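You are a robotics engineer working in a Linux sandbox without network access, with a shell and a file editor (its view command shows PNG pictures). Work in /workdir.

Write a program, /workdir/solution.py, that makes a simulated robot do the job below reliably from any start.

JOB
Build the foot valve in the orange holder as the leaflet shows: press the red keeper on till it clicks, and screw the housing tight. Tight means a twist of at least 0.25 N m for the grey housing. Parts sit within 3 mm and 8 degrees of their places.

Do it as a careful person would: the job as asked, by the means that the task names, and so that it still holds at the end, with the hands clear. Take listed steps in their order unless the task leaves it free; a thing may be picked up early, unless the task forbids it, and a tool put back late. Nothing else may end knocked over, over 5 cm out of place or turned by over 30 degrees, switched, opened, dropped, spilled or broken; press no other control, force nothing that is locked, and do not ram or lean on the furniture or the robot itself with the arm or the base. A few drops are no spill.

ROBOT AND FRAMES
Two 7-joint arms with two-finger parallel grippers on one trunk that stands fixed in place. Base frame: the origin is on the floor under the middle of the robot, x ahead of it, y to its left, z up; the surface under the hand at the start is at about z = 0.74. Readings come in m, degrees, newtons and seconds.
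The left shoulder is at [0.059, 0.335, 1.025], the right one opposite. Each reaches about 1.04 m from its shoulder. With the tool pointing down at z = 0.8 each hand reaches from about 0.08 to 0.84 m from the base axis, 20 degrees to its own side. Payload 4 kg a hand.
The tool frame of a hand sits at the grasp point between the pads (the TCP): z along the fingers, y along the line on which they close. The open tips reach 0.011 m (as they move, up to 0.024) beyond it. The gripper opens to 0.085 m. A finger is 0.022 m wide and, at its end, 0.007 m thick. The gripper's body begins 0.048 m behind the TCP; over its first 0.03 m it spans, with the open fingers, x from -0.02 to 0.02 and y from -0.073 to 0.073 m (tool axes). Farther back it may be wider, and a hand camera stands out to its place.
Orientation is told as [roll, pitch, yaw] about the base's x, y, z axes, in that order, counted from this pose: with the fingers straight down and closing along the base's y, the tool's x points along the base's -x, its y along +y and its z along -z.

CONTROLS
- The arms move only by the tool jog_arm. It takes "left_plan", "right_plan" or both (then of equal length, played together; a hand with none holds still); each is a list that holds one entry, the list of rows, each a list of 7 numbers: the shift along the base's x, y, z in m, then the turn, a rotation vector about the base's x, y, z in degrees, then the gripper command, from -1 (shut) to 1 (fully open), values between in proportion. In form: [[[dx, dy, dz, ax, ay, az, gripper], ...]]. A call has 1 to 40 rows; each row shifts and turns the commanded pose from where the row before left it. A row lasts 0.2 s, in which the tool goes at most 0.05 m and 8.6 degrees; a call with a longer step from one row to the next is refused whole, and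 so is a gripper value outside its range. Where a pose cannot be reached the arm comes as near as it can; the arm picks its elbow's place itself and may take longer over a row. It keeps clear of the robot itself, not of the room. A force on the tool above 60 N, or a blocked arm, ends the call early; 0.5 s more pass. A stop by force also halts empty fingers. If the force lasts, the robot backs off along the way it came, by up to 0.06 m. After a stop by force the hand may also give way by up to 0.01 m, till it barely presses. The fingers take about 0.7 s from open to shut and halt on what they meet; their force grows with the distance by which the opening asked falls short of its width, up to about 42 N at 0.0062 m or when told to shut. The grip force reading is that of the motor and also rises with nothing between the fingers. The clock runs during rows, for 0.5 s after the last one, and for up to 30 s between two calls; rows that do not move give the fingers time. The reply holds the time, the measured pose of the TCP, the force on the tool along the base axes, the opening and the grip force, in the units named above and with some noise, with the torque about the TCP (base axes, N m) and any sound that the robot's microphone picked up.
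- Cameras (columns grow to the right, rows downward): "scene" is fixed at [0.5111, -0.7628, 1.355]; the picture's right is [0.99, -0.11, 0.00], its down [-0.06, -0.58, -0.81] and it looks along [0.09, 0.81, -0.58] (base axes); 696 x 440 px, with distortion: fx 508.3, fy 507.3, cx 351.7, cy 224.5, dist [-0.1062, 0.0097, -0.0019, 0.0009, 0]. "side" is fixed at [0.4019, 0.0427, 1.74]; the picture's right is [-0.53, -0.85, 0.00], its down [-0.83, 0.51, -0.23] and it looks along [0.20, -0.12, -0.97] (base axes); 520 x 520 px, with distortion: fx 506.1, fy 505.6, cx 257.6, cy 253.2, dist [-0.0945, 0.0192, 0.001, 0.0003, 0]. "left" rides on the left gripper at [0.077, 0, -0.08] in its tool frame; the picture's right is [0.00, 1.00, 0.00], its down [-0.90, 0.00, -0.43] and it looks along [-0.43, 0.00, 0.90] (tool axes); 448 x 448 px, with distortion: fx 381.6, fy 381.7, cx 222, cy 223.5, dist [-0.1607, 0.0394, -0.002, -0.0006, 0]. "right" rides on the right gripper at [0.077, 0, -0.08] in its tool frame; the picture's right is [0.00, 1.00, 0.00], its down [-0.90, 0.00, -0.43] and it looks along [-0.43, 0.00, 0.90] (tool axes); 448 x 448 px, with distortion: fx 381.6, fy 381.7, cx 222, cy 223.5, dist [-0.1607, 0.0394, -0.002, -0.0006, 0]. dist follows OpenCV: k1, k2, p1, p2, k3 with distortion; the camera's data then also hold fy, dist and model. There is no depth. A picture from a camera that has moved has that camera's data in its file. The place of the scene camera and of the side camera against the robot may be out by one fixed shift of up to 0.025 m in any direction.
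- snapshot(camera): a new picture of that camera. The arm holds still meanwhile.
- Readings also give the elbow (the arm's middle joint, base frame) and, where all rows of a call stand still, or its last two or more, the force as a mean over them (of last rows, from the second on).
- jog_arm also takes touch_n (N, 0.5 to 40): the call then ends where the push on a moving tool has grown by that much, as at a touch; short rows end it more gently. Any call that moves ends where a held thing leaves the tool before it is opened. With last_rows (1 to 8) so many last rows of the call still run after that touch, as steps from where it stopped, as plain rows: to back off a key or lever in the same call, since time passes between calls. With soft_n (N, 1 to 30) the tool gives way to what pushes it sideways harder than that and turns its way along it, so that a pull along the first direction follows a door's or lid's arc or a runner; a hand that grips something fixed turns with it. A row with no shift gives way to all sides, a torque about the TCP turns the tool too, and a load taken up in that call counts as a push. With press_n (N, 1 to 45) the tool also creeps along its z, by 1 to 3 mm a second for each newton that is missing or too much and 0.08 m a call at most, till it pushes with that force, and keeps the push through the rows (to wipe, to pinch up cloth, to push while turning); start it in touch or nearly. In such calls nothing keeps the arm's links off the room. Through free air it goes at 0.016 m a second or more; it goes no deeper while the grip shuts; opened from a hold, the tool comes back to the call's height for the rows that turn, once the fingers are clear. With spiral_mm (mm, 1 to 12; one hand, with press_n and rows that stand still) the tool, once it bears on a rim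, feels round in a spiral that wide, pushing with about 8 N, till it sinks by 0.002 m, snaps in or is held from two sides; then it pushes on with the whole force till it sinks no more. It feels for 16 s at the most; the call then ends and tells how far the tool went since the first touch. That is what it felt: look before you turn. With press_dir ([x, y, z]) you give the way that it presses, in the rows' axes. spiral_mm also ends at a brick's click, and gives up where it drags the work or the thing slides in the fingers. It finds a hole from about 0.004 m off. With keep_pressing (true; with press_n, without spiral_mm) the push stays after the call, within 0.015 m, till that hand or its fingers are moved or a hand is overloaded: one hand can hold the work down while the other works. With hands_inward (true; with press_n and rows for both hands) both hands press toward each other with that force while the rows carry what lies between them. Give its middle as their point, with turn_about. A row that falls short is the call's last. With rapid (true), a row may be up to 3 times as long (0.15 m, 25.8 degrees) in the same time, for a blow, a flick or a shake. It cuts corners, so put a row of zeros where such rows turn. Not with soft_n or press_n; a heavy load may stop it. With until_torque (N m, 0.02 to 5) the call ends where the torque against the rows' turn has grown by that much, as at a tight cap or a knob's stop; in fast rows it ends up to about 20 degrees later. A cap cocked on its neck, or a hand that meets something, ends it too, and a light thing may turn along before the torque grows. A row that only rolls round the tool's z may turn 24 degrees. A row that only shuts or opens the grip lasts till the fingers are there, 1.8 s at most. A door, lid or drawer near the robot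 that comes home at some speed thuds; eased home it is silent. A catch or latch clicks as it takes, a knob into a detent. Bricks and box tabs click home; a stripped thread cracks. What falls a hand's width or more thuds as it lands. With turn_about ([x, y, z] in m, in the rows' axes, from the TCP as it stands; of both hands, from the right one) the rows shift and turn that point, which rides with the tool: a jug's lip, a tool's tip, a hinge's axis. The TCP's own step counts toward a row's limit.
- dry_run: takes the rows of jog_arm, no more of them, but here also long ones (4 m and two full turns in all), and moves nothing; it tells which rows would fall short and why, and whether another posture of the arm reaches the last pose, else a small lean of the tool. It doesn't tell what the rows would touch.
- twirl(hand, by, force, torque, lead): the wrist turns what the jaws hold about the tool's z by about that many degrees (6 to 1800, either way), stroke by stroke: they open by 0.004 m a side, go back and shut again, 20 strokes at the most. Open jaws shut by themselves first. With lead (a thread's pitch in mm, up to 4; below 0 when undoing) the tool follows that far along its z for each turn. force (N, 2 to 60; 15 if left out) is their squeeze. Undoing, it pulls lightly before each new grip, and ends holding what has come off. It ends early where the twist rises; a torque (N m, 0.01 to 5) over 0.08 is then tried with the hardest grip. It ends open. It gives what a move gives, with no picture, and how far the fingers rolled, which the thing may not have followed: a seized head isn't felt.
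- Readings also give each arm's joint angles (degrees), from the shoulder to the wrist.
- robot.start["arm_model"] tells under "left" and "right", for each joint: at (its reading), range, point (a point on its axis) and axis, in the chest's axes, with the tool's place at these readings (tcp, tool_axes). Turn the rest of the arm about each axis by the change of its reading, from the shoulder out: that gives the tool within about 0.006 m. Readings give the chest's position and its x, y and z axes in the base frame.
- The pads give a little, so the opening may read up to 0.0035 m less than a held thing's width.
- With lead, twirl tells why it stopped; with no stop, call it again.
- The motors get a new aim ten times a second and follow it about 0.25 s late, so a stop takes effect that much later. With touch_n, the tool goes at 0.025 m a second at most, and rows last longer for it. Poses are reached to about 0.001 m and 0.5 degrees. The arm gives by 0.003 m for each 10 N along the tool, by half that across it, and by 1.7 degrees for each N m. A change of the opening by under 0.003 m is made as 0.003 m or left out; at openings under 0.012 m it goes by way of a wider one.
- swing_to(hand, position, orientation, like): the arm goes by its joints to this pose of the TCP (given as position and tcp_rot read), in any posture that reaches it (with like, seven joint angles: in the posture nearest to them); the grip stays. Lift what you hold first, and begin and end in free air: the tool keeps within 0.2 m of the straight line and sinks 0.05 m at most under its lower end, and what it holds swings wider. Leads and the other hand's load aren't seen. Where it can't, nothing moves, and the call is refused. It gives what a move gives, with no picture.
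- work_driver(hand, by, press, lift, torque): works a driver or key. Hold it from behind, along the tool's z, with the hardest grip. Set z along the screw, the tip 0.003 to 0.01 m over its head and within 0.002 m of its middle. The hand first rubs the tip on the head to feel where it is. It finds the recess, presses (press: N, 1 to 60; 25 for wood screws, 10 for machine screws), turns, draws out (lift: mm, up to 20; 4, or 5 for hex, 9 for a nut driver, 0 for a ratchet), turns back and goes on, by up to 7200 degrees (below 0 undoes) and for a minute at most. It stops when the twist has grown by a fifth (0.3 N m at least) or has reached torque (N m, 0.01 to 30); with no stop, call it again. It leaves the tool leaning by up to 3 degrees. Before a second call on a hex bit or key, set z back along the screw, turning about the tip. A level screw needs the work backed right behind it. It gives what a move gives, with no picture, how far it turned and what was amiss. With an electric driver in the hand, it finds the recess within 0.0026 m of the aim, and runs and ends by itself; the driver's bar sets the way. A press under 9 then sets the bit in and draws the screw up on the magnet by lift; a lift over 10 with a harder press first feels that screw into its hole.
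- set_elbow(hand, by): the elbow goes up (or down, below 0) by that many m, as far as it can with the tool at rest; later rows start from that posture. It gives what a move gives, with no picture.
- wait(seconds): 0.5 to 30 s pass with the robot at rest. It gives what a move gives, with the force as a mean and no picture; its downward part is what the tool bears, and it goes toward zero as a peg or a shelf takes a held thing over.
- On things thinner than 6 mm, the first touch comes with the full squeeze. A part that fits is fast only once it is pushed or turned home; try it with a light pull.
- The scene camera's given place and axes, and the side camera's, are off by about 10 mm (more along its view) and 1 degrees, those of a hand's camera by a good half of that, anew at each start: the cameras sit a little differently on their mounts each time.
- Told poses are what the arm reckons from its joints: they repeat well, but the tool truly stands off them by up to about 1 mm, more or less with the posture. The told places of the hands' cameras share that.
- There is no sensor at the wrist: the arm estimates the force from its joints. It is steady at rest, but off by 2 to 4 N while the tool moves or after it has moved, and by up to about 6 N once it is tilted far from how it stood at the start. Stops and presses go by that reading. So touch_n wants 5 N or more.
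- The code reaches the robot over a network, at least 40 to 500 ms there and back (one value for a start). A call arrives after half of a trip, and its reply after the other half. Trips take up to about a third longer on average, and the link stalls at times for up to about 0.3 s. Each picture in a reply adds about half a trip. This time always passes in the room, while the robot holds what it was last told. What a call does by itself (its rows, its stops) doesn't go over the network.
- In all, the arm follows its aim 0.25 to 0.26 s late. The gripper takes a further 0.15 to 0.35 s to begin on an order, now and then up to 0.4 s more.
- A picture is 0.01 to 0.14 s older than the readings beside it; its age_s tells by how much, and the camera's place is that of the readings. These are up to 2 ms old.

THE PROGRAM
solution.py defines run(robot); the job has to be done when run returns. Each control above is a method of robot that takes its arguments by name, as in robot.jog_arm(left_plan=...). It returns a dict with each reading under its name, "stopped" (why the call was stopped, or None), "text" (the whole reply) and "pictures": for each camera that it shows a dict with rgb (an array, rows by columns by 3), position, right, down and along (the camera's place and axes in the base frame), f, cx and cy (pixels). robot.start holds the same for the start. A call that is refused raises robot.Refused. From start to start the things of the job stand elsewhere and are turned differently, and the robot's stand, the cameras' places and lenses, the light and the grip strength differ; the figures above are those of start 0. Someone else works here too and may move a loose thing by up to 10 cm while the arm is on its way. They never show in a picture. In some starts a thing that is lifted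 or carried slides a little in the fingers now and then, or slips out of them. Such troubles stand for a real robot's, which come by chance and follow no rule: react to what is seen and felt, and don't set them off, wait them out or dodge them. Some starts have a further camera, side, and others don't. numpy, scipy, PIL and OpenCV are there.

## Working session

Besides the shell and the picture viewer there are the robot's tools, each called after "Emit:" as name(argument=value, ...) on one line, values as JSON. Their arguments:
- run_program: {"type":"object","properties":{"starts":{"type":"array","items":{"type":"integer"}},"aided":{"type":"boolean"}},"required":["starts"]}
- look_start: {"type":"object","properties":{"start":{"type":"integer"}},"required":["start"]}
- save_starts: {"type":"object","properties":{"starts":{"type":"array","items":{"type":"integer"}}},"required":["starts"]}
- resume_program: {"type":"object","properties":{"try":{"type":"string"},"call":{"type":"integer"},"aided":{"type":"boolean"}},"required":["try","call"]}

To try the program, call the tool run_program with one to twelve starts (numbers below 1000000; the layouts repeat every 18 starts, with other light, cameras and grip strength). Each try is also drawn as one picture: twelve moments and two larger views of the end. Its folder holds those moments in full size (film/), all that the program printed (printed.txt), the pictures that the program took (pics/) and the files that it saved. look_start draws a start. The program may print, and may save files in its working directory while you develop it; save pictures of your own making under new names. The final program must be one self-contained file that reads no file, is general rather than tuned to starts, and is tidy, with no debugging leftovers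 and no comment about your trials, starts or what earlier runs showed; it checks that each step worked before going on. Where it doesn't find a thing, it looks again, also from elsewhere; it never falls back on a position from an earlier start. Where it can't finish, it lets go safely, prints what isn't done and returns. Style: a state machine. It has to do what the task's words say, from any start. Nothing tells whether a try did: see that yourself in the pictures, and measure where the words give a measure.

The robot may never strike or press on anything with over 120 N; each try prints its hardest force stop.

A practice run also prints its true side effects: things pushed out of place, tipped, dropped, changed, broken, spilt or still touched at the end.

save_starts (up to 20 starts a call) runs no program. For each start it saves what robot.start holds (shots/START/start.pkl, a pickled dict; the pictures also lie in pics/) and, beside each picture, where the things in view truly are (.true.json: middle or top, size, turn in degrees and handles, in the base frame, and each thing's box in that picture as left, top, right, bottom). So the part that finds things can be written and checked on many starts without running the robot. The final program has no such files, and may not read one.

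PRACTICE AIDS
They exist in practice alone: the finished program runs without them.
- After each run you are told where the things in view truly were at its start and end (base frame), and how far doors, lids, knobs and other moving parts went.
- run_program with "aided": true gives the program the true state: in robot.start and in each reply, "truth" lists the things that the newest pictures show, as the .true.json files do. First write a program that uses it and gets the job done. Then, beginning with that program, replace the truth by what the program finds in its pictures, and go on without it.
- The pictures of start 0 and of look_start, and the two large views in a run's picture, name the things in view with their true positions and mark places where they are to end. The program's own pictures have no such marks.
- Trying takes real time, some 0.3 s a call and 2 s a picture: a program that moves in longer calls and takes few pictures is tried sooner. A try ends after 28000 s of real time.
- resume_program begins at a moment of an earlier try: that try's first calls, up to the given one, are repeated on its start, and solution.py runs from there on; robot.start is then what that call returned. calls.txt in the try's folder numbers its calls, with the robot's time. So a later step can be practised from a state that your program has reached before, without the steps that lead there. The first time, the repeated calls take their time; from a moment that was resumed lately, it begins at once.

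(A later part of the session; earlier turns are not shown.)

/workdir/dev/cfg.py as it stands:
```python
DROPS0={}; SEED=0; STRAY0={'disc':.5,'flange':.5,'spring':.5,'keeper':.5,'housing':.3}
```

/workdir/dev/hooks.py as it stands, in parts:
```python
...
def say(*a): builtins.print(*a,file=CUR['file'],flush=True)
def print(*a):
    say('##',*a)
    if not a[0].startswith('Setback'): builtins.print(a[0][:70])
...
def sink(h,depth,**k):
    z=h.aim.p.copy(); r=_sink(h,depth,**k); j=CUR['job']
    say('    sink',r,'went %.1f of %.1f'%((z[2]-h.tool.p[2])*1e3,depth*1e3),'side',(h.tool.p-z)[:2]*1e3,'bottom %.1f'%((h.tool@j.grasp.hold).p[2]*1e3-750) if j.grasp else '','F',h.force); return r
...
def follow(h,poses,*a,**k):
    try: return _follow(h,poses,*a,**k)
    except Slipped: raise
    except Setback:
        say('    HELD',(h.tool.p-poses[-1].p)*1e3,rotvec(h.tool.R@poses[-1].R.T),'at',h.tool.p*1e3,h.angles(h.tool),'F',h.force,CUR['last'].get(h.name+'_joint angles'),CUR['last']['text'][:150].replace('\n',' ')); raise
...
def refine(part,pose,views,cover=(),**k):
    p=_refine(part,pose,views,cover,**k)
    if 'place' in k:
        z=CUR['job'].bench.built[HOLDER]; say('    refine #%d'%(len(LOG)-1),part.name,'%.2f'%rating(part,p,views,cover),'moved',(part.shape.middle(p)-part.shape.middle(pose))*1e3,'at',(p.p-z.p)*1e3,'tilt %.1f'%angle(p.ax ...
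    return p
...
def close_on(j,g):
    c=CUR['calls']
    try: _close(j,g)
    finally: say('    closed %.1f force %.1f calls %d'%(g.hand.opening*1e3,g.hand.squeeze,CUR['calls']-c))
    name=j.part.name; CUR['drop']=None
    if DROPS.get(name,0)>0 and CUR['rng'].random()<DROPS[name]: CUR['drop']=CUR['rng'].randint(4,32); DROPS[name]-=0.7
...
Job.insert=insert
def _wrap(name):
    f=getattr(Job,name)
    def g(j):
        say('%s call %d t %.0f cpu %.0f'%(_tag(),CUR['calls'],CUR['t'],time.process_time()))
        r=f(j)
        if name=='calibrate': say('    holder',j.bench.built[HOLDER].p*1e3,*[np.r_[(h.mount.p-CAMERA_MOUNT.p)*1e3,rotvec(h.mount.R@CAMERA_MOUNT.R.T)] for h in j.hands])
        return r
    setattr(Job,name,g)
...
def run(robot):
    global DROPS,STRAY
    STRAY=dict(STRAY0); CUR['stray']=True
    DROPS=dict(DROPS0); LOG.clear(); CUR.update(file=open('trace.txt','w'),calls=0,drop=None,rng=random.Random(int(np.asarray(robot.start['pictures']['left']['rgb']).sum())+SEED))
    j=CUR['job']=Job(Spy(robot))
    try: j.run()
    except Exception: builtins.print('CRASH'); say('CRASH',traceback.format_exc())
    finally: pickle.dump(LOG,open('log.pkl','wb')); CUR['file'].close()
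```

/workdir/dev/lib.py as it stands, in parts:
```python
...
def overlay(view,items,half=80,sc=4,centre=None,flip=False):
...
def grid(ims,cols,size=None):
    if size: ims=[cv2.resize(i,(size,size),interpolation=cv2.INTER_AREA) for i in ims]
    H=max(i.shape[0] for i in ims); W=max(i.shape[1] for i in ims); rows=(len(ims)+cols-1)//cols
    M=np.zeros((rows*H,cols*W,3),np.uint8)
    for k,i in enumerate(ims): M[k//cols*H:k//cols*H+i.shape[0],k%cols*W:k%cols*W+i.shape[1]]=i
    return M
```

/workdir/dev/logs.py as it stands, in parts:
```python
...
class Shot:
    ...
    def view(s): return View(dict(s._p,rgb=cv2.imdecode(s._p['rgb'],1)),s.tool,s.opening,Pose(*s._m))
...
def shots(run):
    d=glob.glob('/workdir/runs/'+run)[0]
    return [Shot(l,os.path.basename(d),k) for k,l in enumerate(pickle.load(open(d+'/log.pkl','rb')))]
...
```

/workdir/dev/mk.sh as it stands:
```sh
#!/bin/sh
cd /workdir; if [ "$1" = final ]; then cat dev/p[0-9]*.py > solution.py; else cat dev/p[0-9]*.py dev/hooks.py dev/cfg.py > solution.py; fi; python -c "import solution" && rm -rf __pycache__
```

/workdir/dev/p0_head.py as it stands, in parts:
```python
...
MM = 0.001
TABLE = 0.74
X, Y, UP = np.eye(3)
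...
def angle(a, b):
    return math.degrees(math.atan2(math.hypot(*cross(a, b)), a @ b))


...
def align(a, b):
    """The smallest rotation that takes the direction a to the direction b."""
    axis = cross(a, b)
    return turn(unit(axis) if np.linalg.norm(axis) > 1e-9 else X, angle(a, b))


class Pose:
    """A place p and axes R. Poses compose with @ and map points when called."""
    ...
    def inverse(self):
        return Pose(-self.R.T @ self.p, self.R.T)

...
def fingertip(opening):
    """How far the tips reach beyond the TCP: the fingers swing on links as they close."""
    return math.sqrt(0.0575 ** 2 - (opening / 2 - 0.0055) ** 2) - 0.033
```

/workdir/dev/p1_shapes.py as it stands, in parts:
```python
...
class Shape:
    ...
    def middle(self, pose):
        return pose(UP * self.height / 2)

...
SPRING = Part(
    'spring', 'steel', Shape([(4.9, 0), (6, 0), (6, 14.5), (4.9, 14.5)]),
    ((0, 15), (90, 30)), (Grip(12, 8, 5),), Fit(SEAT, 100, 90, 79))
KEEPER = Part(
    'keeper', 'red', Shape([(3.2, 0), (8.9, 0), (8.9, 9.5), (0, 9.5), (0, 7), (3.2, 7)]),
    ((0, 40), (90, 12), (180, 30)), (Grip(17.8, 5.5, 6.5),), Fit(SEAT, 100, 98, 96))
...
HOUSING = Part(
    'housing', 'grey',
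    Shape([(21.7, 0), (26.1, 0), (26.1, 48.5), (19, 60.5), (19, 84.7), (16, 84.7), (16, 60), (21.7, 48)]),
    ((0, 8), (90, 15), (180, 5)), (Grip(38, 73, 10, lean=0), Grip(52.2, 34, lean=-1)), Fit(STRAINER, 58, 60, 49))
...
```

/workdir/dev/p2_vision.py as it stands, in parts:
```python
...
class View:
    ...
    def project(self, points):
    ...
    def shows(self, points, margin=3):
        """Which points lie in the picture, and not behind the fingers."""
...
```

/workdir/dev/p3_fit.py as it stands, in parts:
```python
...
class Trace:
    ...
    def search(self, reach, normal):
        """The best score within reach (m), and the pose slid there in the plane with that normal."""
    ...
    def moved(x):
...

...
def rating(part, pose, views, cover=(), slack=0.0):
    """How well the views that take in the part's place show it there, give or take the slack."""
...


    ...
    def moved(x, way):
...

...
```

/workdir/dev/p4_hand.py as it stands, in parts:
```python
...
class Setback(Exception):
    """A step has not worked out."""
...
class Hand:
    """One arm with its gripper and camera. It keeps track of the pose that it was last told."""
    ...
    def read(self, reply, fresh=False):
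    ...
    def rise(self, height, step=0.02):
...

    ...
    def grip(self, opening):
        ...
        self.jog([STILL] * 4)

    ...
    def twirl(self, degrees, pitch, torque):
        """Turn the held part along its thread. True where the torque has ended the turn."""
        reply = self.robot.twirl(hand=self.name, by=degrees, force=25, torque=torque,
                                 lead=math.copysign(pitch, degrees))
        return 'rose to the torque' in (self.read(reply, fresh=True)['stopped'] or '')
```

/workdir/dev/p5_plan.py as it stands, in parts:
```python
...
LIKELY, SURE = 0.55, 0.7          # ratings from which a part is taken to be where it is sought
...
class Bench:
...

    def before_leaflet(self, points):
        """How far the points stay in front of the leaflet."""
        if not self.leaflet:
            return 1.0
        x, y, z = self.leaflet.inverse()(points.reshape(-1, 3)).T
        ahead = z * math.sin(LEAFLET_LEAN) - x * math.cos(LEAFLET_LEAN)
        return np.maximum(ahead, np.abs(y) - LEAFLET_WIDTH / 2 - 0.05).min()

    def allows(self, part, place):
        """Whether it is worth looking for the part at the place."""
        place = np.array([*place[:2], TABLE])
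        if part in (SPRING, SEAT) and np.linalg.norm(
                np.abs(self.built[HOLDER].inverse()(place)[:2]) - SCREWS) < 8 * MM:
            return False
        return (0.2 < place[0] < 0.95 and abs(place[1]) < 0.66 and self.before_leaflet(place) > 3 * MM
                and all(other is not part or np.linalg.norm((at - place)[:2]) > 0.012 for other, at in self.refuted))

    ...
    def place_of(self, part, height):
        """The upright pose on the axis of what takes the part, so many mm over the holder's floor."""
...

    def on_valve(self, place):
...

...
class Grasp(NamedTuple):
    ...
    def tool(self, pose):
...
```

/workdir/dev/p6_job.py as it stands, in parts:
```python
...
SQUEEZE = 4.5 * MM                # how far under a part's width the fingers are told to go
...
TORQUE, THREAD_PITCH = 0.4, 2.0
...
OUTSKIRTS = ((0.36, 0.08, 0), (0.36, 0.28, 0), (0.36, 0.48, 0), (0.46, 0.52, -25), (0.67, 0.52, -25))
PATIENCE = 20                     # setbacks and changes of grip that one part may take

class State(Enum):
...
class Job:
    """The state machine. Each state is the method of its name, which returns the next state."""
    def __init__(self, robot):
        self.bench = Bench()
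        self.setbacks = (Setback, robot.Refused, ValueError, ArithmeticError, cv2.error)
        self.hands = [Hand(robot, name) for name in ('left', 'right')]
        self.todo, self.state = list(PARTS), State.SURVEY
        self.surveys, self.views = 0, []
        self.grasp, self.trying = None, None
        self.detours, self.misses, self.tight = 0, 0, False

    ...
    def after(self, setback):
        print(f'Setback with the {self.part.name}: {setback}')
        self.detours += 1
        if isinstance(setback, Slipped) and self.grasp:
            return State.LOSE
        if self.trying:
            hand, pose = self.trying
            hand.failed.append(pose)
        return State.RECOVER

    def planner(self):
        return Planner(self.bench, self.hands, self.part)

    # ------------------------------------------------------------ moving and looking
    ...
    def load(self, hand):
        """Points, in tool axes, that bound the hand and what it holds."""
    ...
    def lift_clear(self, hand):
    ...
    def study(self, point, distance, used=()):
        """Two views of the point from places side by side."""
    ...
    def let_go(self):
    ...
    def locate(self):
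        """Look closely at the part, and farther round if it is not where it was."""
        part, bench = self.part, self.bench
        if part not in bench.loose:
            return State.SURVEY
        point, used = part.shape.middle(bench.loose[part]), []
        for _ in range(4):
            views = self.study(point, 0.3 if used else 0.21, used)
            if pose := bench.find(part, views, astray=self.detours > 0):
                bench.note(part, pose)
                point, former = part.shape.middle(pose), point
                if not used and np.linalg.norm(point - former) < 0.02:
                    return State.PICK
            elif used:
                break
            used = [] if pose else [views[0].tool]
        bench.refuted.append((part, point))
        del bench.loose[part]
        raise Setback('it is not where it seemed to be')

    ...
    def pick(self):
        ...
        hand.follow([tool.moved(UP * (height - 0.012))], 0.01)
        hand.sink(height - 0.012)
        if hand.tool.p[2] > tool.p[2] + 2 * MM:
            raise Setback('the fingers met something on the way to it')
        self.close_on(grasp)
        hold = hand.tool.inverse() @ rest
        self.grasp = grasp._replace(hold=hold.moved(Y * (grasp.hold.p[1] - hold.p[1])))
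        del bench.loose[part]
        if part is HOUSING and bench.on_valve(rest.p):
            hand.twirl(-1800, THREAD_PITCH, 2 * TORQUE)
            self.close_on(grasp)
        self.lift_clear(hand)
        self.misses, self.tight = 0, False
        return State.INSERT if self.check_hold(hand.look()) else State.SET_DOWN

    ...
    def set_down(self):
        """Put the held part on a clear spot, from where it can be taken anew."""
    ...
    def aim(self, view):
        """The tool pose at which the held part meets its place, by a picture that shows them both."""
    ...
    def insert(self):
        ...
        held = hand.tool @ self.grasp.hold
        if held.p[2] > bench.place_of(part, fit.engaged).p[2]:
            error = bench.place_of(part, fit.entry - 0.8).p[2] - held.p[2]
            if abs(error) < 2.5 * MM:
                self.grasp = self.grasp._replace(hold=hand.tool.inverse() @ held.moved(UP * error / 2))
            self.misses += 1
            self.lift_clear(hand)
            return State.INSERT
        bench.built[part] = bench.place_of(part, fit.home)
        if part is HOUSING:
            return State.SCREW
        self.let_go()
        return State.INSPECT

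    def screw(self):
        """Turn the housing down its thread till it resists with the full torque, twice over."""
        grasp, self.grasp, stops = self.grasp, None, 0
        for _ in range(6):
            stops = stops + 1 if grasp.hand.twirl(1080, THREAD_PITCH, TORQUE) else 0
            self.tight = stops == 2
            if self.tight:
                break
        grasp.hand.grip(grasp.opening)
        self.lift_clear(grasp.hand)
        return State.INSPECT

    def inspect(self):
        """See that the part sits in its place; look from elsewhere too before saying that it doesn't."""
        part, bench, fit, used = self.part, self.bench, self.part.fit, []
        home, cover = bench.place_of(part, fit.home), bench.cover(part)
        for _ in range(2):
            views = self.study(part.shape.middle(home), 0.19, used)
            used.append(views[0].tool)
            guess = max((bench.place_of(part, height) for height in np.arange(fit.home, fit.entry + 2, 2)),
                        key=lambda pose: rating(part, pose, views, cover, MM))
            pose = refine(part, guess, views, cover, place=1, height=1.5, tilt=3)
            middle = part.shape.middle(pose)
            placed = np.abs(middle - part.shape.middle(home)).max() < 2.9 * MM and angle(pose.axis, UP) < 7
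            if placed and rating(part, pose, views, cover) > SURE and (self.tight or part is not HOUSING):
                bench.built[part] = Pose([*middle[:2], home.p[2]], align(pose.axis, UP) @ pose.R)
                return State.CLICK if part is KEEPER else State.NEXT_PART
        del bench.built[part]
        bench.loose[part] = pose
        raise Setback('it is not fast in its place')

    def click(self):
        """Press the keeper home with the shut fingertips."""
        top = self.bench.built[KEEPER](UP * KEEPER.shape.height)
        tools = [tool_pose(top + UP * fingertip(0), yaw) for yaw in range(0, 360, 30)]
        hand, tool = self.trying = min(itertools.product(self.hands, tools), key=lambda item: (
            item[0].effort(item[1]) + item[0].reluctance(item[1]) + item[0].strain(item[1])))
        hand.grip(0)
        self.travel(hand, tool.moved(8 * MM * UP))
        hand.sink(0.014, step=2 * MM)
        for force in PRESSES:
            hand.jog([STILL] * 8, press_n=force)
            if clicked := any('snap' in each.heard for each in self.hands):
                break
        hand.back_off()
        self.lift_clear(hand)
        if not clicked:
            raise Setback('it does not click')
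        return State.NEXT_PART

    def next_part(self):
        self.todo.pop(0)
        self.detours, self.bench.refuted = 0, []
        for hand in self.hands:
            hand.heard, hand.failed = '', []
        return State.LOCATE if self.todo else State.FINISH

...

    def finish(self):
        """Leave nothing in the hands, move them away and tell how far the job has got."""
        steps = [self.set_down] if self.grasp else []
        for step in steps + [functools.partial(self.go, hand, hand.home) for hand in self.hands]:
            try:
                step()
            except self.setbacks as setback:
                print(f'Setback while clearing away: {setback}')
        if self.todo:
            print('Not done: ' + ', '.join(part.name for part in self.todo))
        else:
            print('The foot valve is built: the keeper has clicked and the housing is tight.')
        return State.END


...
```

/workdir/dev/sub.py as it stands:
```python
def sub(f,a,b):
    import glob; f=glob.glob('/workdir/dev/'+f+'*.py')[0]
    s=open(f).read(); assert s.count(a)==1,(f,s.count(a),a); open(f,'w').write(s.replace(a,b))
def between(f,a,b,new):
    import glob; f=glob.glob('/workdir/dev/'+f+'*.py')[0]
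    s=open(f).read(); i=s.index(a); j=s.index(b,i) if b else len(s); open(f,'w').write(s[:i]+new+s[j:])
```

```bash
cd /workdir; python dev/sum.py '033*'; echo; grep -n -A200 'housing/LOCATE' runs/033_start0/trace.txt | cut -c1-260 | grep -v 'find #' | head -90
```

```text
033_start0 t 1824 | seat: L [e19 t0/0] P (r6 -5/0 φ5) I v | disc: L P (l32 0/0 φ0) I I v | flan: L P (l13.8 -10/0 φ10) <slipped from fingers> L P (l13.8 -10/0 φ10) I v | spri: L P (r12 0/0 φ0) I <slipped from fingers> L none none <is not where seemed to be> L SV TS L [e1 t90/90] P (r12 -20/0 φ70) I v | keep: L P (r17.8 5/0 φ5) I FD L none none <is not where seemed to be> L SV TS L P (l17.8 0/0 φ0) I v C | hous: L [e1 t90/90] P (r52.2 25/30 φ65) I SD L P (l38 0/0 φ0) I <slipped from fingers> L none none <is not where seemed to be> L SV TS L [e1 t90/90] P (l52.2 35/0 φ55) I FD L [e315 t5/89] none none <is not where seemed to be> L SV TS L [e1 t90/89] P (r52.2 35/0 φ55) I SD L P (l38 0/0 φ0) I SC v <is not fast in its place> L none [e4 t4/0] P (l38 -1/0 φ0) I I I I I I I I I SD HELD <left arm was held up> SD HELD <left a
033_start11 t 1019 | stra: SV CAL TS L P (l40.6 0/0 φ0) <is not where was> L P (l40.6 0/0 φ0) <slipped from fingers> L P (l40.6 0/0 φ0) I v | flan: L P (l13.8 0/0 φ0) I <slipped from fingers> L P (l13.8 0/0 φ0) I v | spri: L P (l12 0/0 φ0) I FD L none none <is not where seemed to be> L SV TS L P (l12 0/0 φ0) I v | hous: L [e0 t90/90] P (r52.2 35/0 φ55) I SD L P (l38 0/0 φ0) I SC v
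033_start2 t 1032 | disc: L P (l32 0/0 φ0) I FD L P (l32 0/0 φ0) I v | spri: L P (l12 0/0 φ0) I FD L none none <is not where seemed to be> L SV TS L P (l12 5/0 φ5) <is not where was> L P (l12 0/0 φ0) I v | keep: L P (r17.8 0/0 φ0) I FD L none none <is not where seemed to be> L SV TS L P (r17.8 0/0 φ0) I v C | hous: L [e1 t90/90] P (r52.2 35/0 φ55) I SD L P (l38 0/0 φ0) I SC v
033_start229 t 1373 | stra: SV CAL TS L P (r40.6 0/0 φ0) <is not where was> L P (r40.6 0/0 φ0) I v | disc: L P (l32 0/0 φ0) I FD L none none <is not where seemed to be> L SV TS L P (l32 0/0 φ0) I <slipped from fingers> L P (l32 0/0 φ0) I v | flan: L P (r13.8 0/0 φ0) I FD L none none <is not where seemed to be> L SV TS L P (r13.8 0/0 φ0) I v | spri: L P (r12 0/0 φ0) I FD L none none <is not where seemed to be> L SV TS L P (r12 0/0 φ0) I <slipped from fingers> L P (r12 0/0 φ0) I v | hous: L [e1 t90/90] P (r52.2 25/0 φ65) I SD L P (l38 0/0 φ0) I SC v
033_start3 t 920 | flan: L P (r13.8 0/0 φ0) I FD L none none <is not where seemed to be> L SV TS L P (r13.8 0/0 φ0) I v | spri: L P (r12 0/0 φ0) I FD L P (r12 0/0 φ0) I v | keep: L P (r17.8 0/0 φ0) I FD L none P (r17.8 0/0 φ0) I v C | hous: L [e0 t90/90] P (l52.2 35/0 φ55) I SD L P (r38 0/0 φ0) I SC v
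033_start4 t 700 | hous: L [e2 t90/90] P (l52.2 35/0 φ55) I SD L P (r38 0/0 φ0) I SC v
033_start6 t 888 | disc: L P (l32 0/0 φ0) I FD L none none <is not where seemed to be> L SV TS L P (l32 0/0 φ0) I v | flan: L P (r13.8 -10/0 φ10) I FD L none none <is not where seemed to be> L SV TS L P (r13.8 -10/0 φ10) I v | spri: L P (l12 -20/0 φ20) I FD L none none <is not where seemed to be> L SV TS L [e568 t90/90] P <there is no way to take it> L [e568 t90/90] P <there is no way to take it> L [e568 t90/90] P <there is no way to take it> L [e568 t90/90] P <there is no way to take it> L [e568 t90/90] P <there is no way to take it> L [e569 t90/90] P <there is no way to take it> L [e568 t90/90] P <there is no way to take it> L [e569 t90/
033_start8 t 1253 | stra: SV CAL TS L P (l40.6 0/0 φ0) I I v | seat: L P (l6 0/0 φ0) I <slipped from fingers> L P (l6 0/0 φ0) <is not where was> L P (l6 0/0 φ0) I v | flan: L P (l13.8 0/0 φ0) I <slipped from fingers> L P (l13.8 0/0 φ0) I v | spri: L [e1 t90/90] P (r12 -15/0 φ75) I <slipped from fingers> L P (l12 0/0 φ0) I v | keep: L P (l17.8 -10/0 φ10) I <slipped from fingers> L [e1 t180/180] [e1 t180/180] P (l17.8 -45/0 φ135) I SD L [e0 t90/90] P (l17.8 -10/0 φ80) I I v C | hous: L [e0 t90/90] P (r52.2 35/0 φ55) I SD L P (l38 0/0 φ0) I FD L [e283 t4/0] none none <is not where seemed to be> L SV TS L P (l38 0/0 φ0) I SC v

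189:housing/LOCATE call 538 t 789 cpu 126
191-housing/PICK call 546 t 799 cpu 126
192-    plan right w 52.2  open 61 [228.3  25.   30. ] phi 65
193-    sink False went 58.1 of 58.0 side [0.2 0.4]  F [ 2.6 -0.8  1.6]
194-    closed 51.3 force 20.1 calls 1
195-    in-hand #128 1.04 [ 0.4 -0.2  0.3] [0.  1.4 0.6] err [-1.1  0.5  0.2] tilt 88/90
196-housing/INSERT call 556 t 820 cpu 130
197-housing/SET_DOWN call 556 t 820 cpu 130
198-    in-hand #129 1.20 [0.  0.2 0. ] [ 0.  -0.  -0.2] err [-1.   0.2  0.3] tilt 4/5
199-    sink True went 5.6 of 10.0 side [0.3 0.4] bottom -9.4 F [-0.1  0.   2.9]
200:housing/LOCATE call 564 t 837 cpu 130
202-housing/PICK call 570 t 843 cpu 140
203-    plan left w 38  open 56 [180.   0.   0.] phi 0
204-    sink False went 27.1 of 26.7 side [ 0. -0.]  F [ 1.1 -0.7  0.6]
205-    closed 37.5 force 24.2 calls 1
206-    in-hand #133 1.13 [-0.3  0.4 -0.2] [-0.  -0.  -0.1] err [-0.9 -0.3  0.3] tilt 0/0
207-housing/INSERT call 582 t 875 cpu 143
208-    stop: stopped in row 8 (left hand): the held thing left the tool; the commanded pose is now the measured one @ [524.3  47.3 957.2]
209-## Setback with the housing: it slipped from the fingers
210-housing/LOSE call 584 t 877 cpu 143
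211-housing/RECOVER call 586 t 880 cpu 143
212:housing/LOCATE call 586 t 880 cpu 143
215-## Setback with the housing: it is not where it seemed to be
216-housing/RECOVER call 598 t 891 cpu 143
217:housing/LOCATE call 598 t 891 cpu 143
218-housing/SURVEY call 598 t 891 cpu 143
219-    swing
220-    swing
221-housing/TAKE_STOCK call 660 t 947 cpu 144
223:housing/LOCATE call 660 t 947 cpu 153
225-housing/PICK call 666 t 962 cpu 162
226-    plan left w 52.2  open 70 [245.1  35.    0. ] phi 55
227-    sink False went 42.5 of 42.5 side [-0.  -0.4]  F [ 0.3 -1.5 -0.1]
228-    closed 51.3 force 20.2 calls 1
229-    in-hand #159 0.91 [0.3 0.3 0.3] [-0.1 -0.3 -1.2] err [ 0.6 -1.3  0.4] tilt 90/90
230-housing/INSERT call 678 t 998 cpu 168
231-    FORCED stray [311.  -39.1 787.1]
232:housing/LOCATE call 683 t 1009 cpu 168
236-## Setback with the housing: it is not where it seemed to be
237-housing/RECOVER call 701 t 1036 cpu 185
238:housing/LOCATE call 701 t 1036 cpu 185
239-housing/SURVEY call 701 t 1036 cpu 185
240-    swing
241-    swing
242-housing/TAKE_STOCK call 763 t 1099 cpu 185
244:housing/LOCATE call 763 t 1099 cpu 193
246-housing/PICK call 771 t 1116 cpu 198
247-    plan right w 52.2  open 70 [183.1  35.    0. ] phi 55
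248-    sink False went 41.8 of 42.5 side [ 0.1 -0.2]  F [ 0.9 -2.8  0.7]
249-    closed 51.3 force 16.6 calls 1
250-    in-hand #187 0.74 [ 0.8 -0.   0.6] [-0.   1.1 -0. ] err [-1.7 -0.4  0.4] tilt 89/90
251-housing/INSERT call 783 t 1148 cpu 203
252-housing/SET_DOWN call 783 t 1148 cpu 203
253-    in-hand #188 1.23 [0.3 0.8 0.2] [-0.1  0.5 -1.5] err [ 0.2 -1.  -1. ] tilt 2/0
254-    sink False went 6.3 of 10.0 side [-0.3  0.1] bottom -10.1 F [0.8 0.2 9. ]
255:housing/LOCATE call 791 t 1163 cpu 204
257-housing/PICK call 797 t 1169 cpu 209
258-    plan left w 38  open 56 [180.   0.   0.] phi 0
259-    sink False went 27.3 of 26.7 side [-0.3 -0.1]  F [ 0.5 -0.9 -0.1]
260-    closed 37.5 force 24.0 calls 1
261-    in-hand #192 1.08 [0.  0.2 9.9] [-0.1 -0.6  0.3] err [-0.8 -0.   1.3] tilt 1/0
262-housing/INSERT call 809 t 1196 cpu 211
263-    in-hand #193 1.06 [-0.1  0.1  6.6] [-0.1  0.1  0.3] err [-0.2 -0.4  0.7] tilt 0/1
264-    refine #193 strainer 0.92 moved [ 0.4 -0.4 -0. ] at [ 1.2  0.5 -0. ] tilt 0.0 err [ 0.7  0.3 -0.2] tilt 0/0
265-    sink True went 4.2 of 9.0 side [-0.2  0.2] bottom 58.7 F [-0.7 -1.3  0.7]
266-housing/SCREW call 814 t 1206 cpu 212
267-    twirl 930.0 [0.6168, 0.0509, 0.9073] 0.0567
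268-    stop: the grip shut on nothing @ [619.   50.4 912. ]
269-    twirl 491.0 [0.619, 0.0504, 0.912] 0.0
270-    stop: the jaws are shut, and hold nothing @ [619.1  50.4 912. ]
271-    twirl 0.0 [0.6191, 0.0504, 0.912] 0.0
272-    stop: the jaws are shut, and hold nothing @ [619.1  50.4 912. ]
273-    twirl 0.0 [0.6191, 0.0504, 0.912] 0.0
274-    stop: the jaws are shut, and hold nothing @ [619.1  50.4 912. ]
275-    twirl 0.0 [0.6191, 0.0504, 0.912] 0.0
276-    stop: the jaws are shut, and hold nothing @ [619.1  50.4 912. ]
277-    twirl 0.0 [0.6191, 0.0504, 0.912] 0.0
278-housing/INSPECT call 823 t 1348 cpu 212
279-    refine #195 housing 1.13 moved [-0.2  0.6  1.7] at [ 0.6  1.5 50.7] tilt 0.1 err [0.  1.4 1.1] tilt 0/0
280-    refine #197 housing 1.11 moved [ 0.2 -0.2 -0.1] at [ 1.2  0.8 50.9] tilt 0.4 err [0.4 0.6 1.3] tilt 0/0
281-## Setback with the housing: it is not fast in its place
282-housing/RECOVER call 835 t 1357 cpu 213
283:housing/LOCATE call 835 t 1357 cpu 213
287-housing/PICK call 853 t 1393 cpu 248
288-    plan left w 38  open 56 [300.   -1.3  -0.7] phi 0
289-    sink False went 28.0 of 27.9 side [ 0.5 -0.2]  F [-1.2 -1.6  0.6]
290-    closed 38.9 force 27.4 calls 1
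291-    twirl -570.0 [0.6205, 0.0503, 0.8929] 0.0575
292-    closed 38.9 force 27.8 calls 1
293-    in-hand #205 1.08 [-0.1  0.7  4. ] [-0.  -0.6 -0. ] err [ 1.3  1.1 -0. ] tilt 1/0
```

View /workdir/runs/033_start0/film.png

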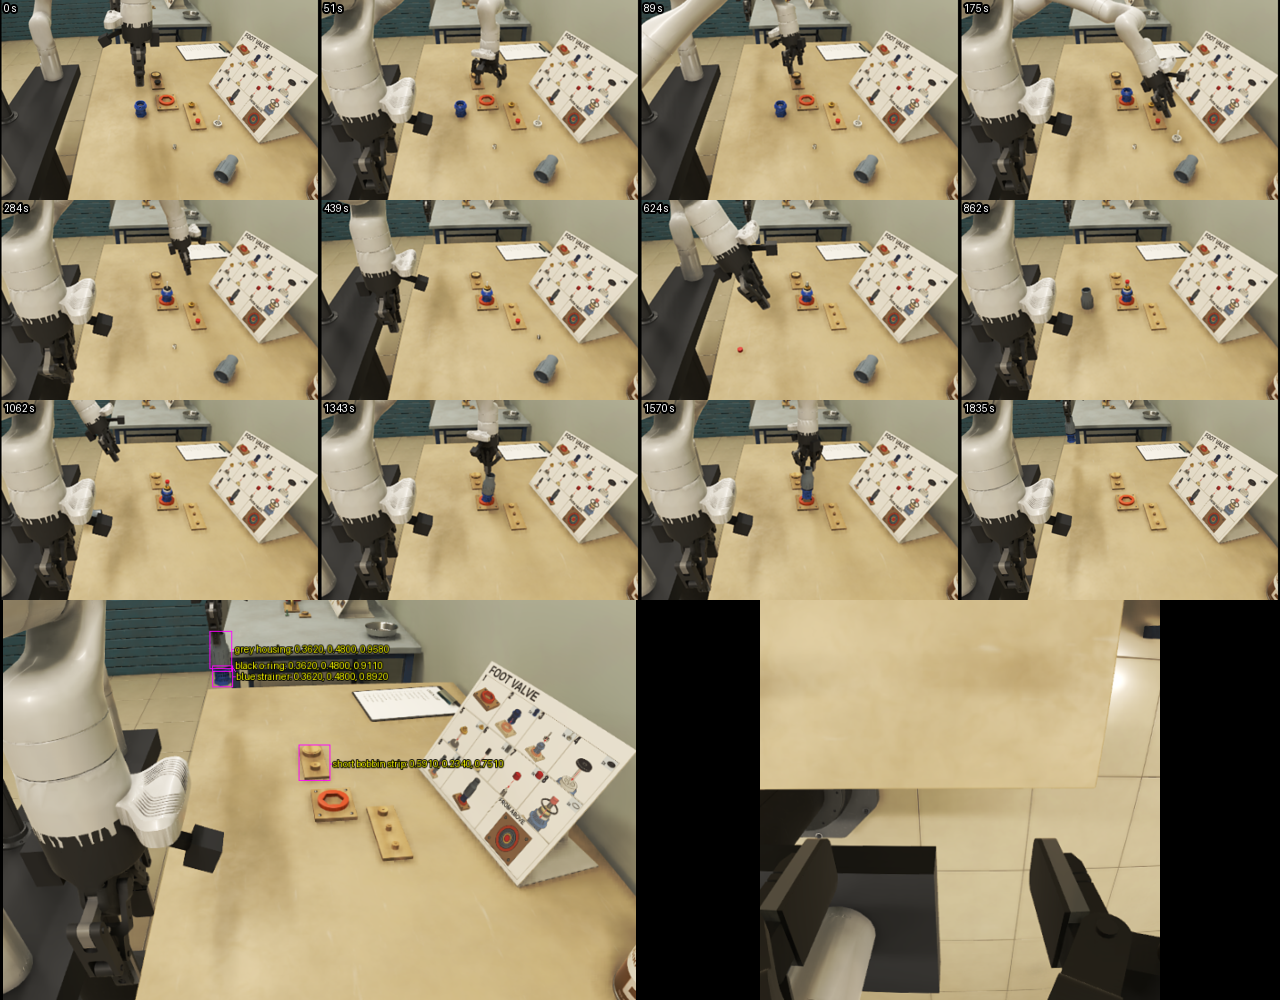

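```bash
cd /workdir; for d in 032_start223 032_start224 032_start226 033_start8; do grep -B2 -A8 'housing/SCREW' runs/$d/trace.txt | cut -c1-200; done; grep -A60 'FORCED stray' runs/033_start6/trace.txt | tail -62 | grep -i 'spring' | cut -c1-200 | head -20
cat > /tmp/a.py <<'E'
exec(open('/workdir/dev/logs.py').read())
S=shots('033_start6'); ims=[]
L=[s for s in S if s.part is SPRING]
sv=[s for s in L if s.state=='SURVEY']; last=S[-1]
p=last.loose[SPRING]; print(SPRING.shape.middle(p))
ims.append(overlay(last.view,[(SPRING.shape,p)],50,4)); ims.append(np.ascontiguousarray(last.view.rgb[...,::-1]))
tp=np.array([.335,-.281,.746])
for s in sv:
    if s.view.shows(tp[None])[0]: ims.append(overlay(s.view,[],50,4,centre=s.view.project(tp)))
cv2.imwrite('pics/a1.png',grid(ims,4,330))
E
python /tmp/a.py
```

```text
    refine #81 strainer 1.00 moved [0.2 0.1 0. ] at [ 0.2 -0.4  0. ] tilt 0.0 err [ 0.2 -1.4 -0.3] tilt 0/0
    sink True went 5.4 of 9.0 side [ 0.4 -0.4] bottom 57.6 F [-0.8 -2.2  1. ]
housing/SCREW call 368 t 655 cpu 87
    twirl 860.0 [0.5196, 0.0028, 0.8902] 0.0576
    stop: the twist at the wrist rose to the torque asked for @ [518.2   2.7 887.9]
    twirl 575.0 [0.5182, 0.0027, 0.8879] 0.058
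    stop: the twist at the wrist rose to the torque asked for @ [518.    2.7 887.9]
    twirl 2.0 [0.518, 0.0027, 0.8879] 0.0564
housing/INSPECT call 374 t 808 cpu 88
    refine #83 housing 1.22 moved [-0.1  0.2  0.4] at [-0.1 -0.4 49.4] tilt 0.2 err [-0.1 -0.3 -0.3] tilt 0/0
housing/NEXT_PART call 380 t 813 cpu 88
    sink False went 5.4 of 9.0 side [0.2 0.2] bottom 57.6 F [-1.2  0.2  5.5]
    sink True went -3.6 of 8.0 side [0.3 0.1] bottom 57.6 F [ 0.5 -0.1  1.5]
housing/SCREW call 355 t 602 cpu 59
    twirl 920.0 [0.6162, 0.1514, 0.8908] 0.0567
    stop: the twist at the wrist rose to the torque asked for @ [616.7 151.5 891.1]
    twirl 502.0 [0.6167, 0.1515, 0.8911] 0.0563
    stop: the twist at the wrist rose to the torque asked for @ [616.9 151.5 891. ]
    twirl 2.0 [0.6169, 0.1515, 0.891] 0.0567
housing/INSPECT call 361 t 745 cpu 59
    refine #79 housing 1.25 moved [0.5 0.3 0.5] at [ 0.1  0.4 49.5] tilt 0.2 err [ 0.   0.8 -0.1] tilt 0/0
housing/NEXT_PART call 367 t 749 cpu 59
    sink False went 5.8 of 9.0 side [ 0.2 -0.7] bottom 57.1 F [ 0.6 -0.1  3.2]
    sink True went -3.3 of 8.0 side [ 0.6 -0.8] bottom 57.2 F [ 0.9 -0.2 -0.2]
housing/SCREW call 345 t 608 cpu 64
    twirl 830.0 [0.6193, 0.0548, 0.8895] 0.0568
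    stop: the twist at the wrist rose to the torque asked for @ [619.   53.2 887.3]
    twirl 605.0 [0.619, 0.0532, 0.8873] 0.0565
    stop: the twist at the wrist rose to the torque asked for @ [618.   53.  887.7]
    twirl 2.0 [0.618, 0.053, 0.8877] 0.058
housing/INSPECT call 351 t 760 cpu 64
    refine #78 housing 1.25 moved [ 0.7 -0.   0.6] at [ 0.4  0.  49.6] tilt 0.3 err [ 0.3  0.3 -0.1] tilt 0/0
housing/NEXT_PART call 357 t 764 cpu 64
    sink False went 6.0 of 9.0 side [ 0.1 -0.1] bottom 57.0 F [-0.4  1.3  8.5]
    sink True went -3.2 of 8.0 side [ 1.1 -0.4] bottom 57.2 F [0.  1.  3.8]
housing/SCREW call 643 t 1104 cpu 157
    twirl 930.0 [0.6162, 0.1493, 0.8899] 0.0572
    stop: the twist at the wrist rose to the torque asked for @ [615.9 150.  888.8]
    twirl 519.0 [0.6159, 0.15, 0.8888] 0.0567
    stop: the twist at the wrist rose to the torque asked for @ [616.2 151.3 889.5]
    twirl 34.0 [0.6162, 0.1513, 0.8895] 0.0581
housing/INSPECT call 649 t 1250 cpu 157
    refine #142 housing 1.22 moved [ 0.   0.8 -0.4] at [-0.2  0.5 48.6] tilt 0.4 err [ 0.2  0.2 -1.1] tilt 0/0
housing/NEXT_PART call 655 t 1253 cpu 158
spring/INSERT call 407 t 636 cpu 167
spring/LOCATE call 412 t 651 cpu 167
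    find #103 spring None true [ 335. -281.  746.] 90
    find #105 spring None true [ 335. -281.  746.] 90
## Setback with the spring: it is not where it seemed to be
spring/RECOVER call 424 t 665 cpu 170
spring/LOCATE call 424 t 665 cpu 170
spring/SURVEY call 424 t 665 cpu 170
spring/TAKE_STOCK call 486 t 724 cpu 170
    find #123 spring None 
    find #123 spring ('0.56', [905.0, 280.0, 746.0], 90) 
spring/LOCATE call 486 t 724 cpu 220
    find #125 spring ('0.65', [903.0, 278.0, 746.0], 90) err [568.4 559.3   0. ] tilt 90/90
spring/PICK call 494 t 763 cpu 223
## Setback with the spring: there is no way to take it
spring/RECOVER call 494 t 763 cpu 223
spring/LOCATE call 494 t 763 cpu 223
    find #127 spring ('0.64', [903.0, 279.0, 746.0], 90) err [568.4 559.5  -0. ] tilt 90/90
spring/PICK call 500 t 771 cpu 226
## Setback with the spring: there is no way to take it
[0.9  0.28 0.75]
```

View /workdir/pics/a1.png

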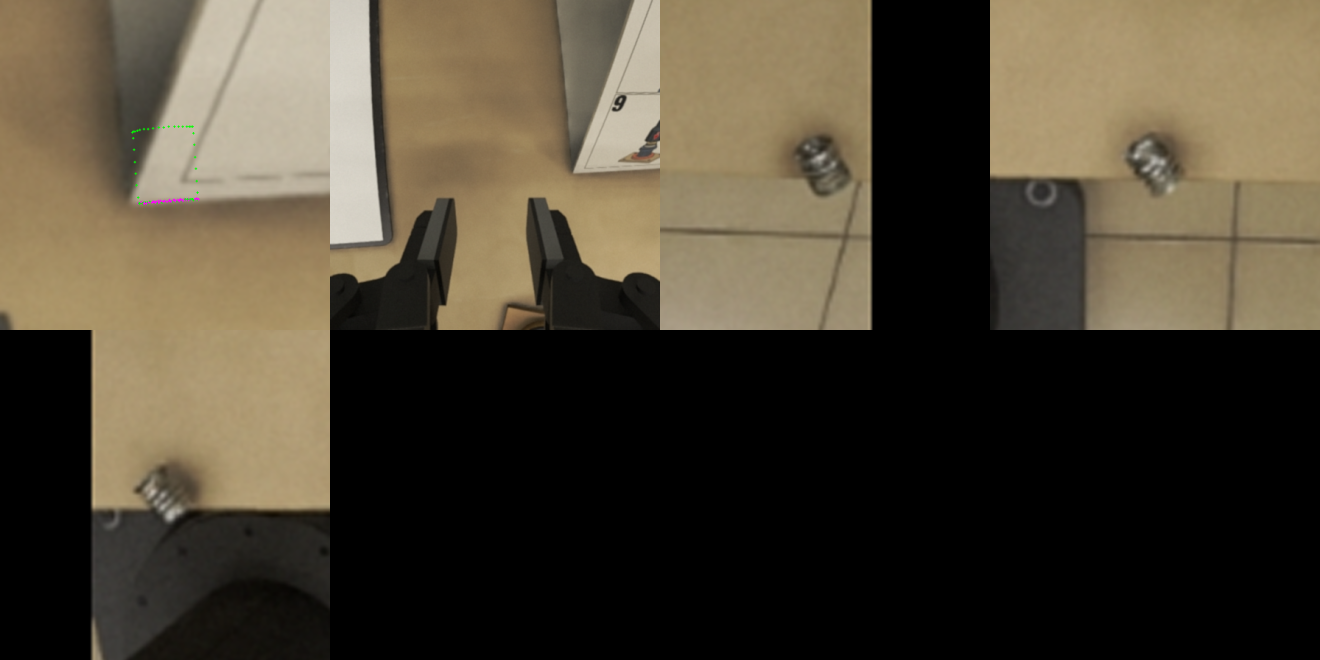

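```bash
cd /workdir; cat > /tmp/e.py <<'E'
exec(open('dev/sub.py').read())
# housing
sub('p6','''        if part is HOUSING and bench.on_valve(rest.p):
            hand.twirl(-1800, THREAD_PITCH, 2 * TORQUE)
            self.close_on(grasp)
        self.lift_clear(hand)
        self.misses, self.tight = 0, False
''','''        self.misses, self.vain_picks = 0, 0
        if part is HOUSING and bench.on_valve(rest.p) and (self.threaded or angle(rest.axis, UP) < UPRIGHT):
            return State.SCREW
        self.lift_clear(hand)
''')
sub('p6','''        bench.built[part] = bench.place_of(part, fit.home)
        if part is HOUSING:
            return State.SCREW
        self.let_go()
''','''        if part is HOUSING:
            return State.SCREW
        bench.built[part] = bench.place_of(part, fit.home)
        self.let_go()
''')
between('p6','    def screw(self):','    def click(self):','''    def screw(self):
        """Turn the housing down its thread till it resists with the full torque, twice over."""
        (hand, _, grip, _, opening), bench, fit = self.grasp, self.bench, HOUSING.fit
        self.grasp, self.threaded, self.tight, stops = None, True, False, 0
        bench.built[HOUSING] = bench.place_of(HOUSING, fit.home)
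        neck = bench.place_of(HOUSING, fit.entry + grip.height - grip.depth)
        slid = hand.tool.p[2] - fingertip(grip.width * MM) - neck.p[2]
        if slid > 3 * MM:
            hand.grip(opening)
            hand.sink(slid)
        for _ in range(6):
            stops = stops + 1 if hand.twirl(1080, THREAD_PITCH, TORQUE) else 0
            self.tight = stops == 2
            if self.tight or hand.opening < grip.width * MM / 2:
                break
        hand.grip(opening)
        self.lift_clear(hand)
        return State.INSPECT

    def inspect(self):
        """See that the part sits in its place; look from elsewhere too before saying that it doesn't."""
        part, bench, fit, used = self.part, self.bench, self.part.fit, []
        home, cover = bench.place_of(part, fit.home), bench.cover(part)
        for _ in range(2):
            views = self.study(part.shape.middle(home), 0.19, used)
            used.append(views[0].tool)
            guess = max((bench.place_of(part, height) for height in np.arange(fit.home, fit.entry + 2, 2)),
                        key=lambda pose: rating(part, pose, views, cover, MM))
            pose = refine(part, guess, views, cover, place=1, height=1.5, tilt=3)
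            middle = part.shape.middle(pose)
            stands = rating(part, pose, views, cover) > SURE and angle(pose.axis, UP) < UPRIGHT
            if stands and part is HOUSING and not self.tight:
                break
            if stands and np.abs(middle - part.shape.middle(home)).max() < 2.9 * MM:
                bench.built[part] = Pose([*middle[:2], home.p[2]], align(pose.axis, UP) @ pose.R)
                return State.CLICK if part is KEEPER else State.NEXT_PART
        del bench.built[part]
        bench.loose[part] = pose
        if stands and part is HOUSING:
            self.detours += 2
            return State.PICK
        raise Setback('it is not fast in its place')

''')
sub('p6',"self.detours, self.misses, self.tight = 0, 0, False","self.detours, self.misses, self.vain_picks = 0, 0, 0\n        self.threaded, self.tight = False, False")
sub('p6',"PATIENCE = 20 ","UPRIGHT = 7                       # degrees by which a part in its place may lean\nPATIENCE = 20 ")
sub('p4','''        reply = self.robot.twirl(hand=self.name, by=degrees, force=25, torque=torque,
                                 lead=math.copysign(pitch, degrees))
''','''        reply = self.robot.twirl(hand=self.name, by=degrees, force=25, torque=torque, lead=pitch)
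''')
# vain picks
sub('p6','''        if self.trying:
            hand, pose = self.trying
            hand.failed.append(pose)
''','''        if self.trying:
            hand, pose = self.trying
            hand.failed.append(pose)
        if self.state is State.PICK and self.part in self.bench.loose:
            self.vain_picks += 1
            if self.vain_picks % 4 == 0:
                self.bench.refute(self.part)
''')
sub('p6','''        bench.refuted.append((part, point))
        del bench.loose[part]
''','''        bench.refute(part)
''')
sub('p5','''    def before_leaflet(self, points):''','''    def refute(self, part):
        """Forget where a loose part is, and pass that place over in the next search."""
        self.refuted.append((part, part.shape.middle(self.loose.pop(part))))

    def before_leaflet(self, points):''')
sub('p5',"self.before_leaflet(place) > 3 * MM\n","self.before_leaflet(place) > 5 * MM\n")
sub('p6',"self.detours, self.bench.refuted = 0, []","self.detours, self.vain_picks, self.bench.refuted = 0, 0, []")
# finish
between('p6','    def finish(self):','        if self.todo:','''    def put_away(self):
        """Set a held part down on a clear spot; where that fails, lower it where it is till it touches."""
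        try:
            self.set_down()
        except self.setbacks:
            if self.grasp:
                hand = self.grasp.hand
                hand.sink(hand.aim(self.load(hand))[:, 2].min() - TABLE)
                self.let_go()

    def finish(self):
        """Leave nothing in the hands, move them away and tell how far the job has got."""
        steps = [self.put_away] if self.grasp else []
        for step in steps + [functools.partial(self.go, hand, hand.home) for hand in self.hands]:
            try:
                step()
            except self.setbacks as setback:
                print(f'Setback while clearing away: {setback}')
''')
s=open('dev/hooks.py').read()
s=s.replace("def _wrap(name):","""_pick2=Job.pick
def pick2(j):
    r=_pick2(j)
    if j.part is HOUSING and r is State.INSERT and j.grasp.grip.width==38 and SHALLOW and not CUR.get('shallow'):
        CUR['shallow']=True; CUR['mode']=CUR['rng'].random()
        g=j.grasp; h=g.hand; d=CUR['rng'].uniform(.008,.017); held=h.tool@g.hold
        h.follow([h.aim.moved(-UP*(held.p[2]-TABLE-.004))],.01); h.sink(.008); held=h.tool@g.hold
        h.grip(g.opening); h.rise(d); h.grip(.038-SQUEEZE); j.grasp=g._replace(hold=h.tool.inverse()@held); j.lift_clear(h); say('    FORCED shallow',d,CUR['mode'])
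    return r
Job.pick=pick2
_twirl=Hand.twirl
def twirl(h,deg,*a):
    if CUR.get('mode',1)<.5:
        CUR['mode']=1; _twirl(h,CUR['rng'].choice((45,400,900)),*a); h.opening=0; say('    FORCED lost grip'); return False
    return _twirl(h,deg,*a)
Hand.twirl=twirl
def _wrap(name):""")
s=s.replace("CUR['stray']=True","CUR['stray']=True; CUR['shallow']=False; CUR['mode']=1")
open('dev/hooks.py','w').write(s)
E
python /tmp/e.py; echo "DROPS0={}; SEED=0; STRAY0={'seat':.8,'strainer':.3}; SHALLOW=True" > dev/cfg.py; sh dev/mk.sh; sed -n '/def locate/,/def pick/p' dev/p6_job.py
```

```text
    def locate(self):
        """Look closely at the part, and farther round if it is not where it was."""
        part, bench = self.part, self.bench
        if part not in bench.loose:
            return State.SURVEY
        point, used = part.shape.middle(bench.loose[part]), []
        for _ in range(4):
            views = self.study(point, 0.3 if used else 0.21, used)
            if pose := bench.find(part, views, astray=self.detours > 0):
                bench.note(part, pose)
                point, former = part.shape.middle(pose), point
                if not used and np.linalg.norm(point - former) < 0.02:
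                    return State.PICK
            elif used:
                break
            used = [] if pose else [views[0].tool]
        bench.refute(part)
        raise Setback('it is not where it seemed to be')

    # ------------------------------------------------------------ handling a part

    def pick(self):
```

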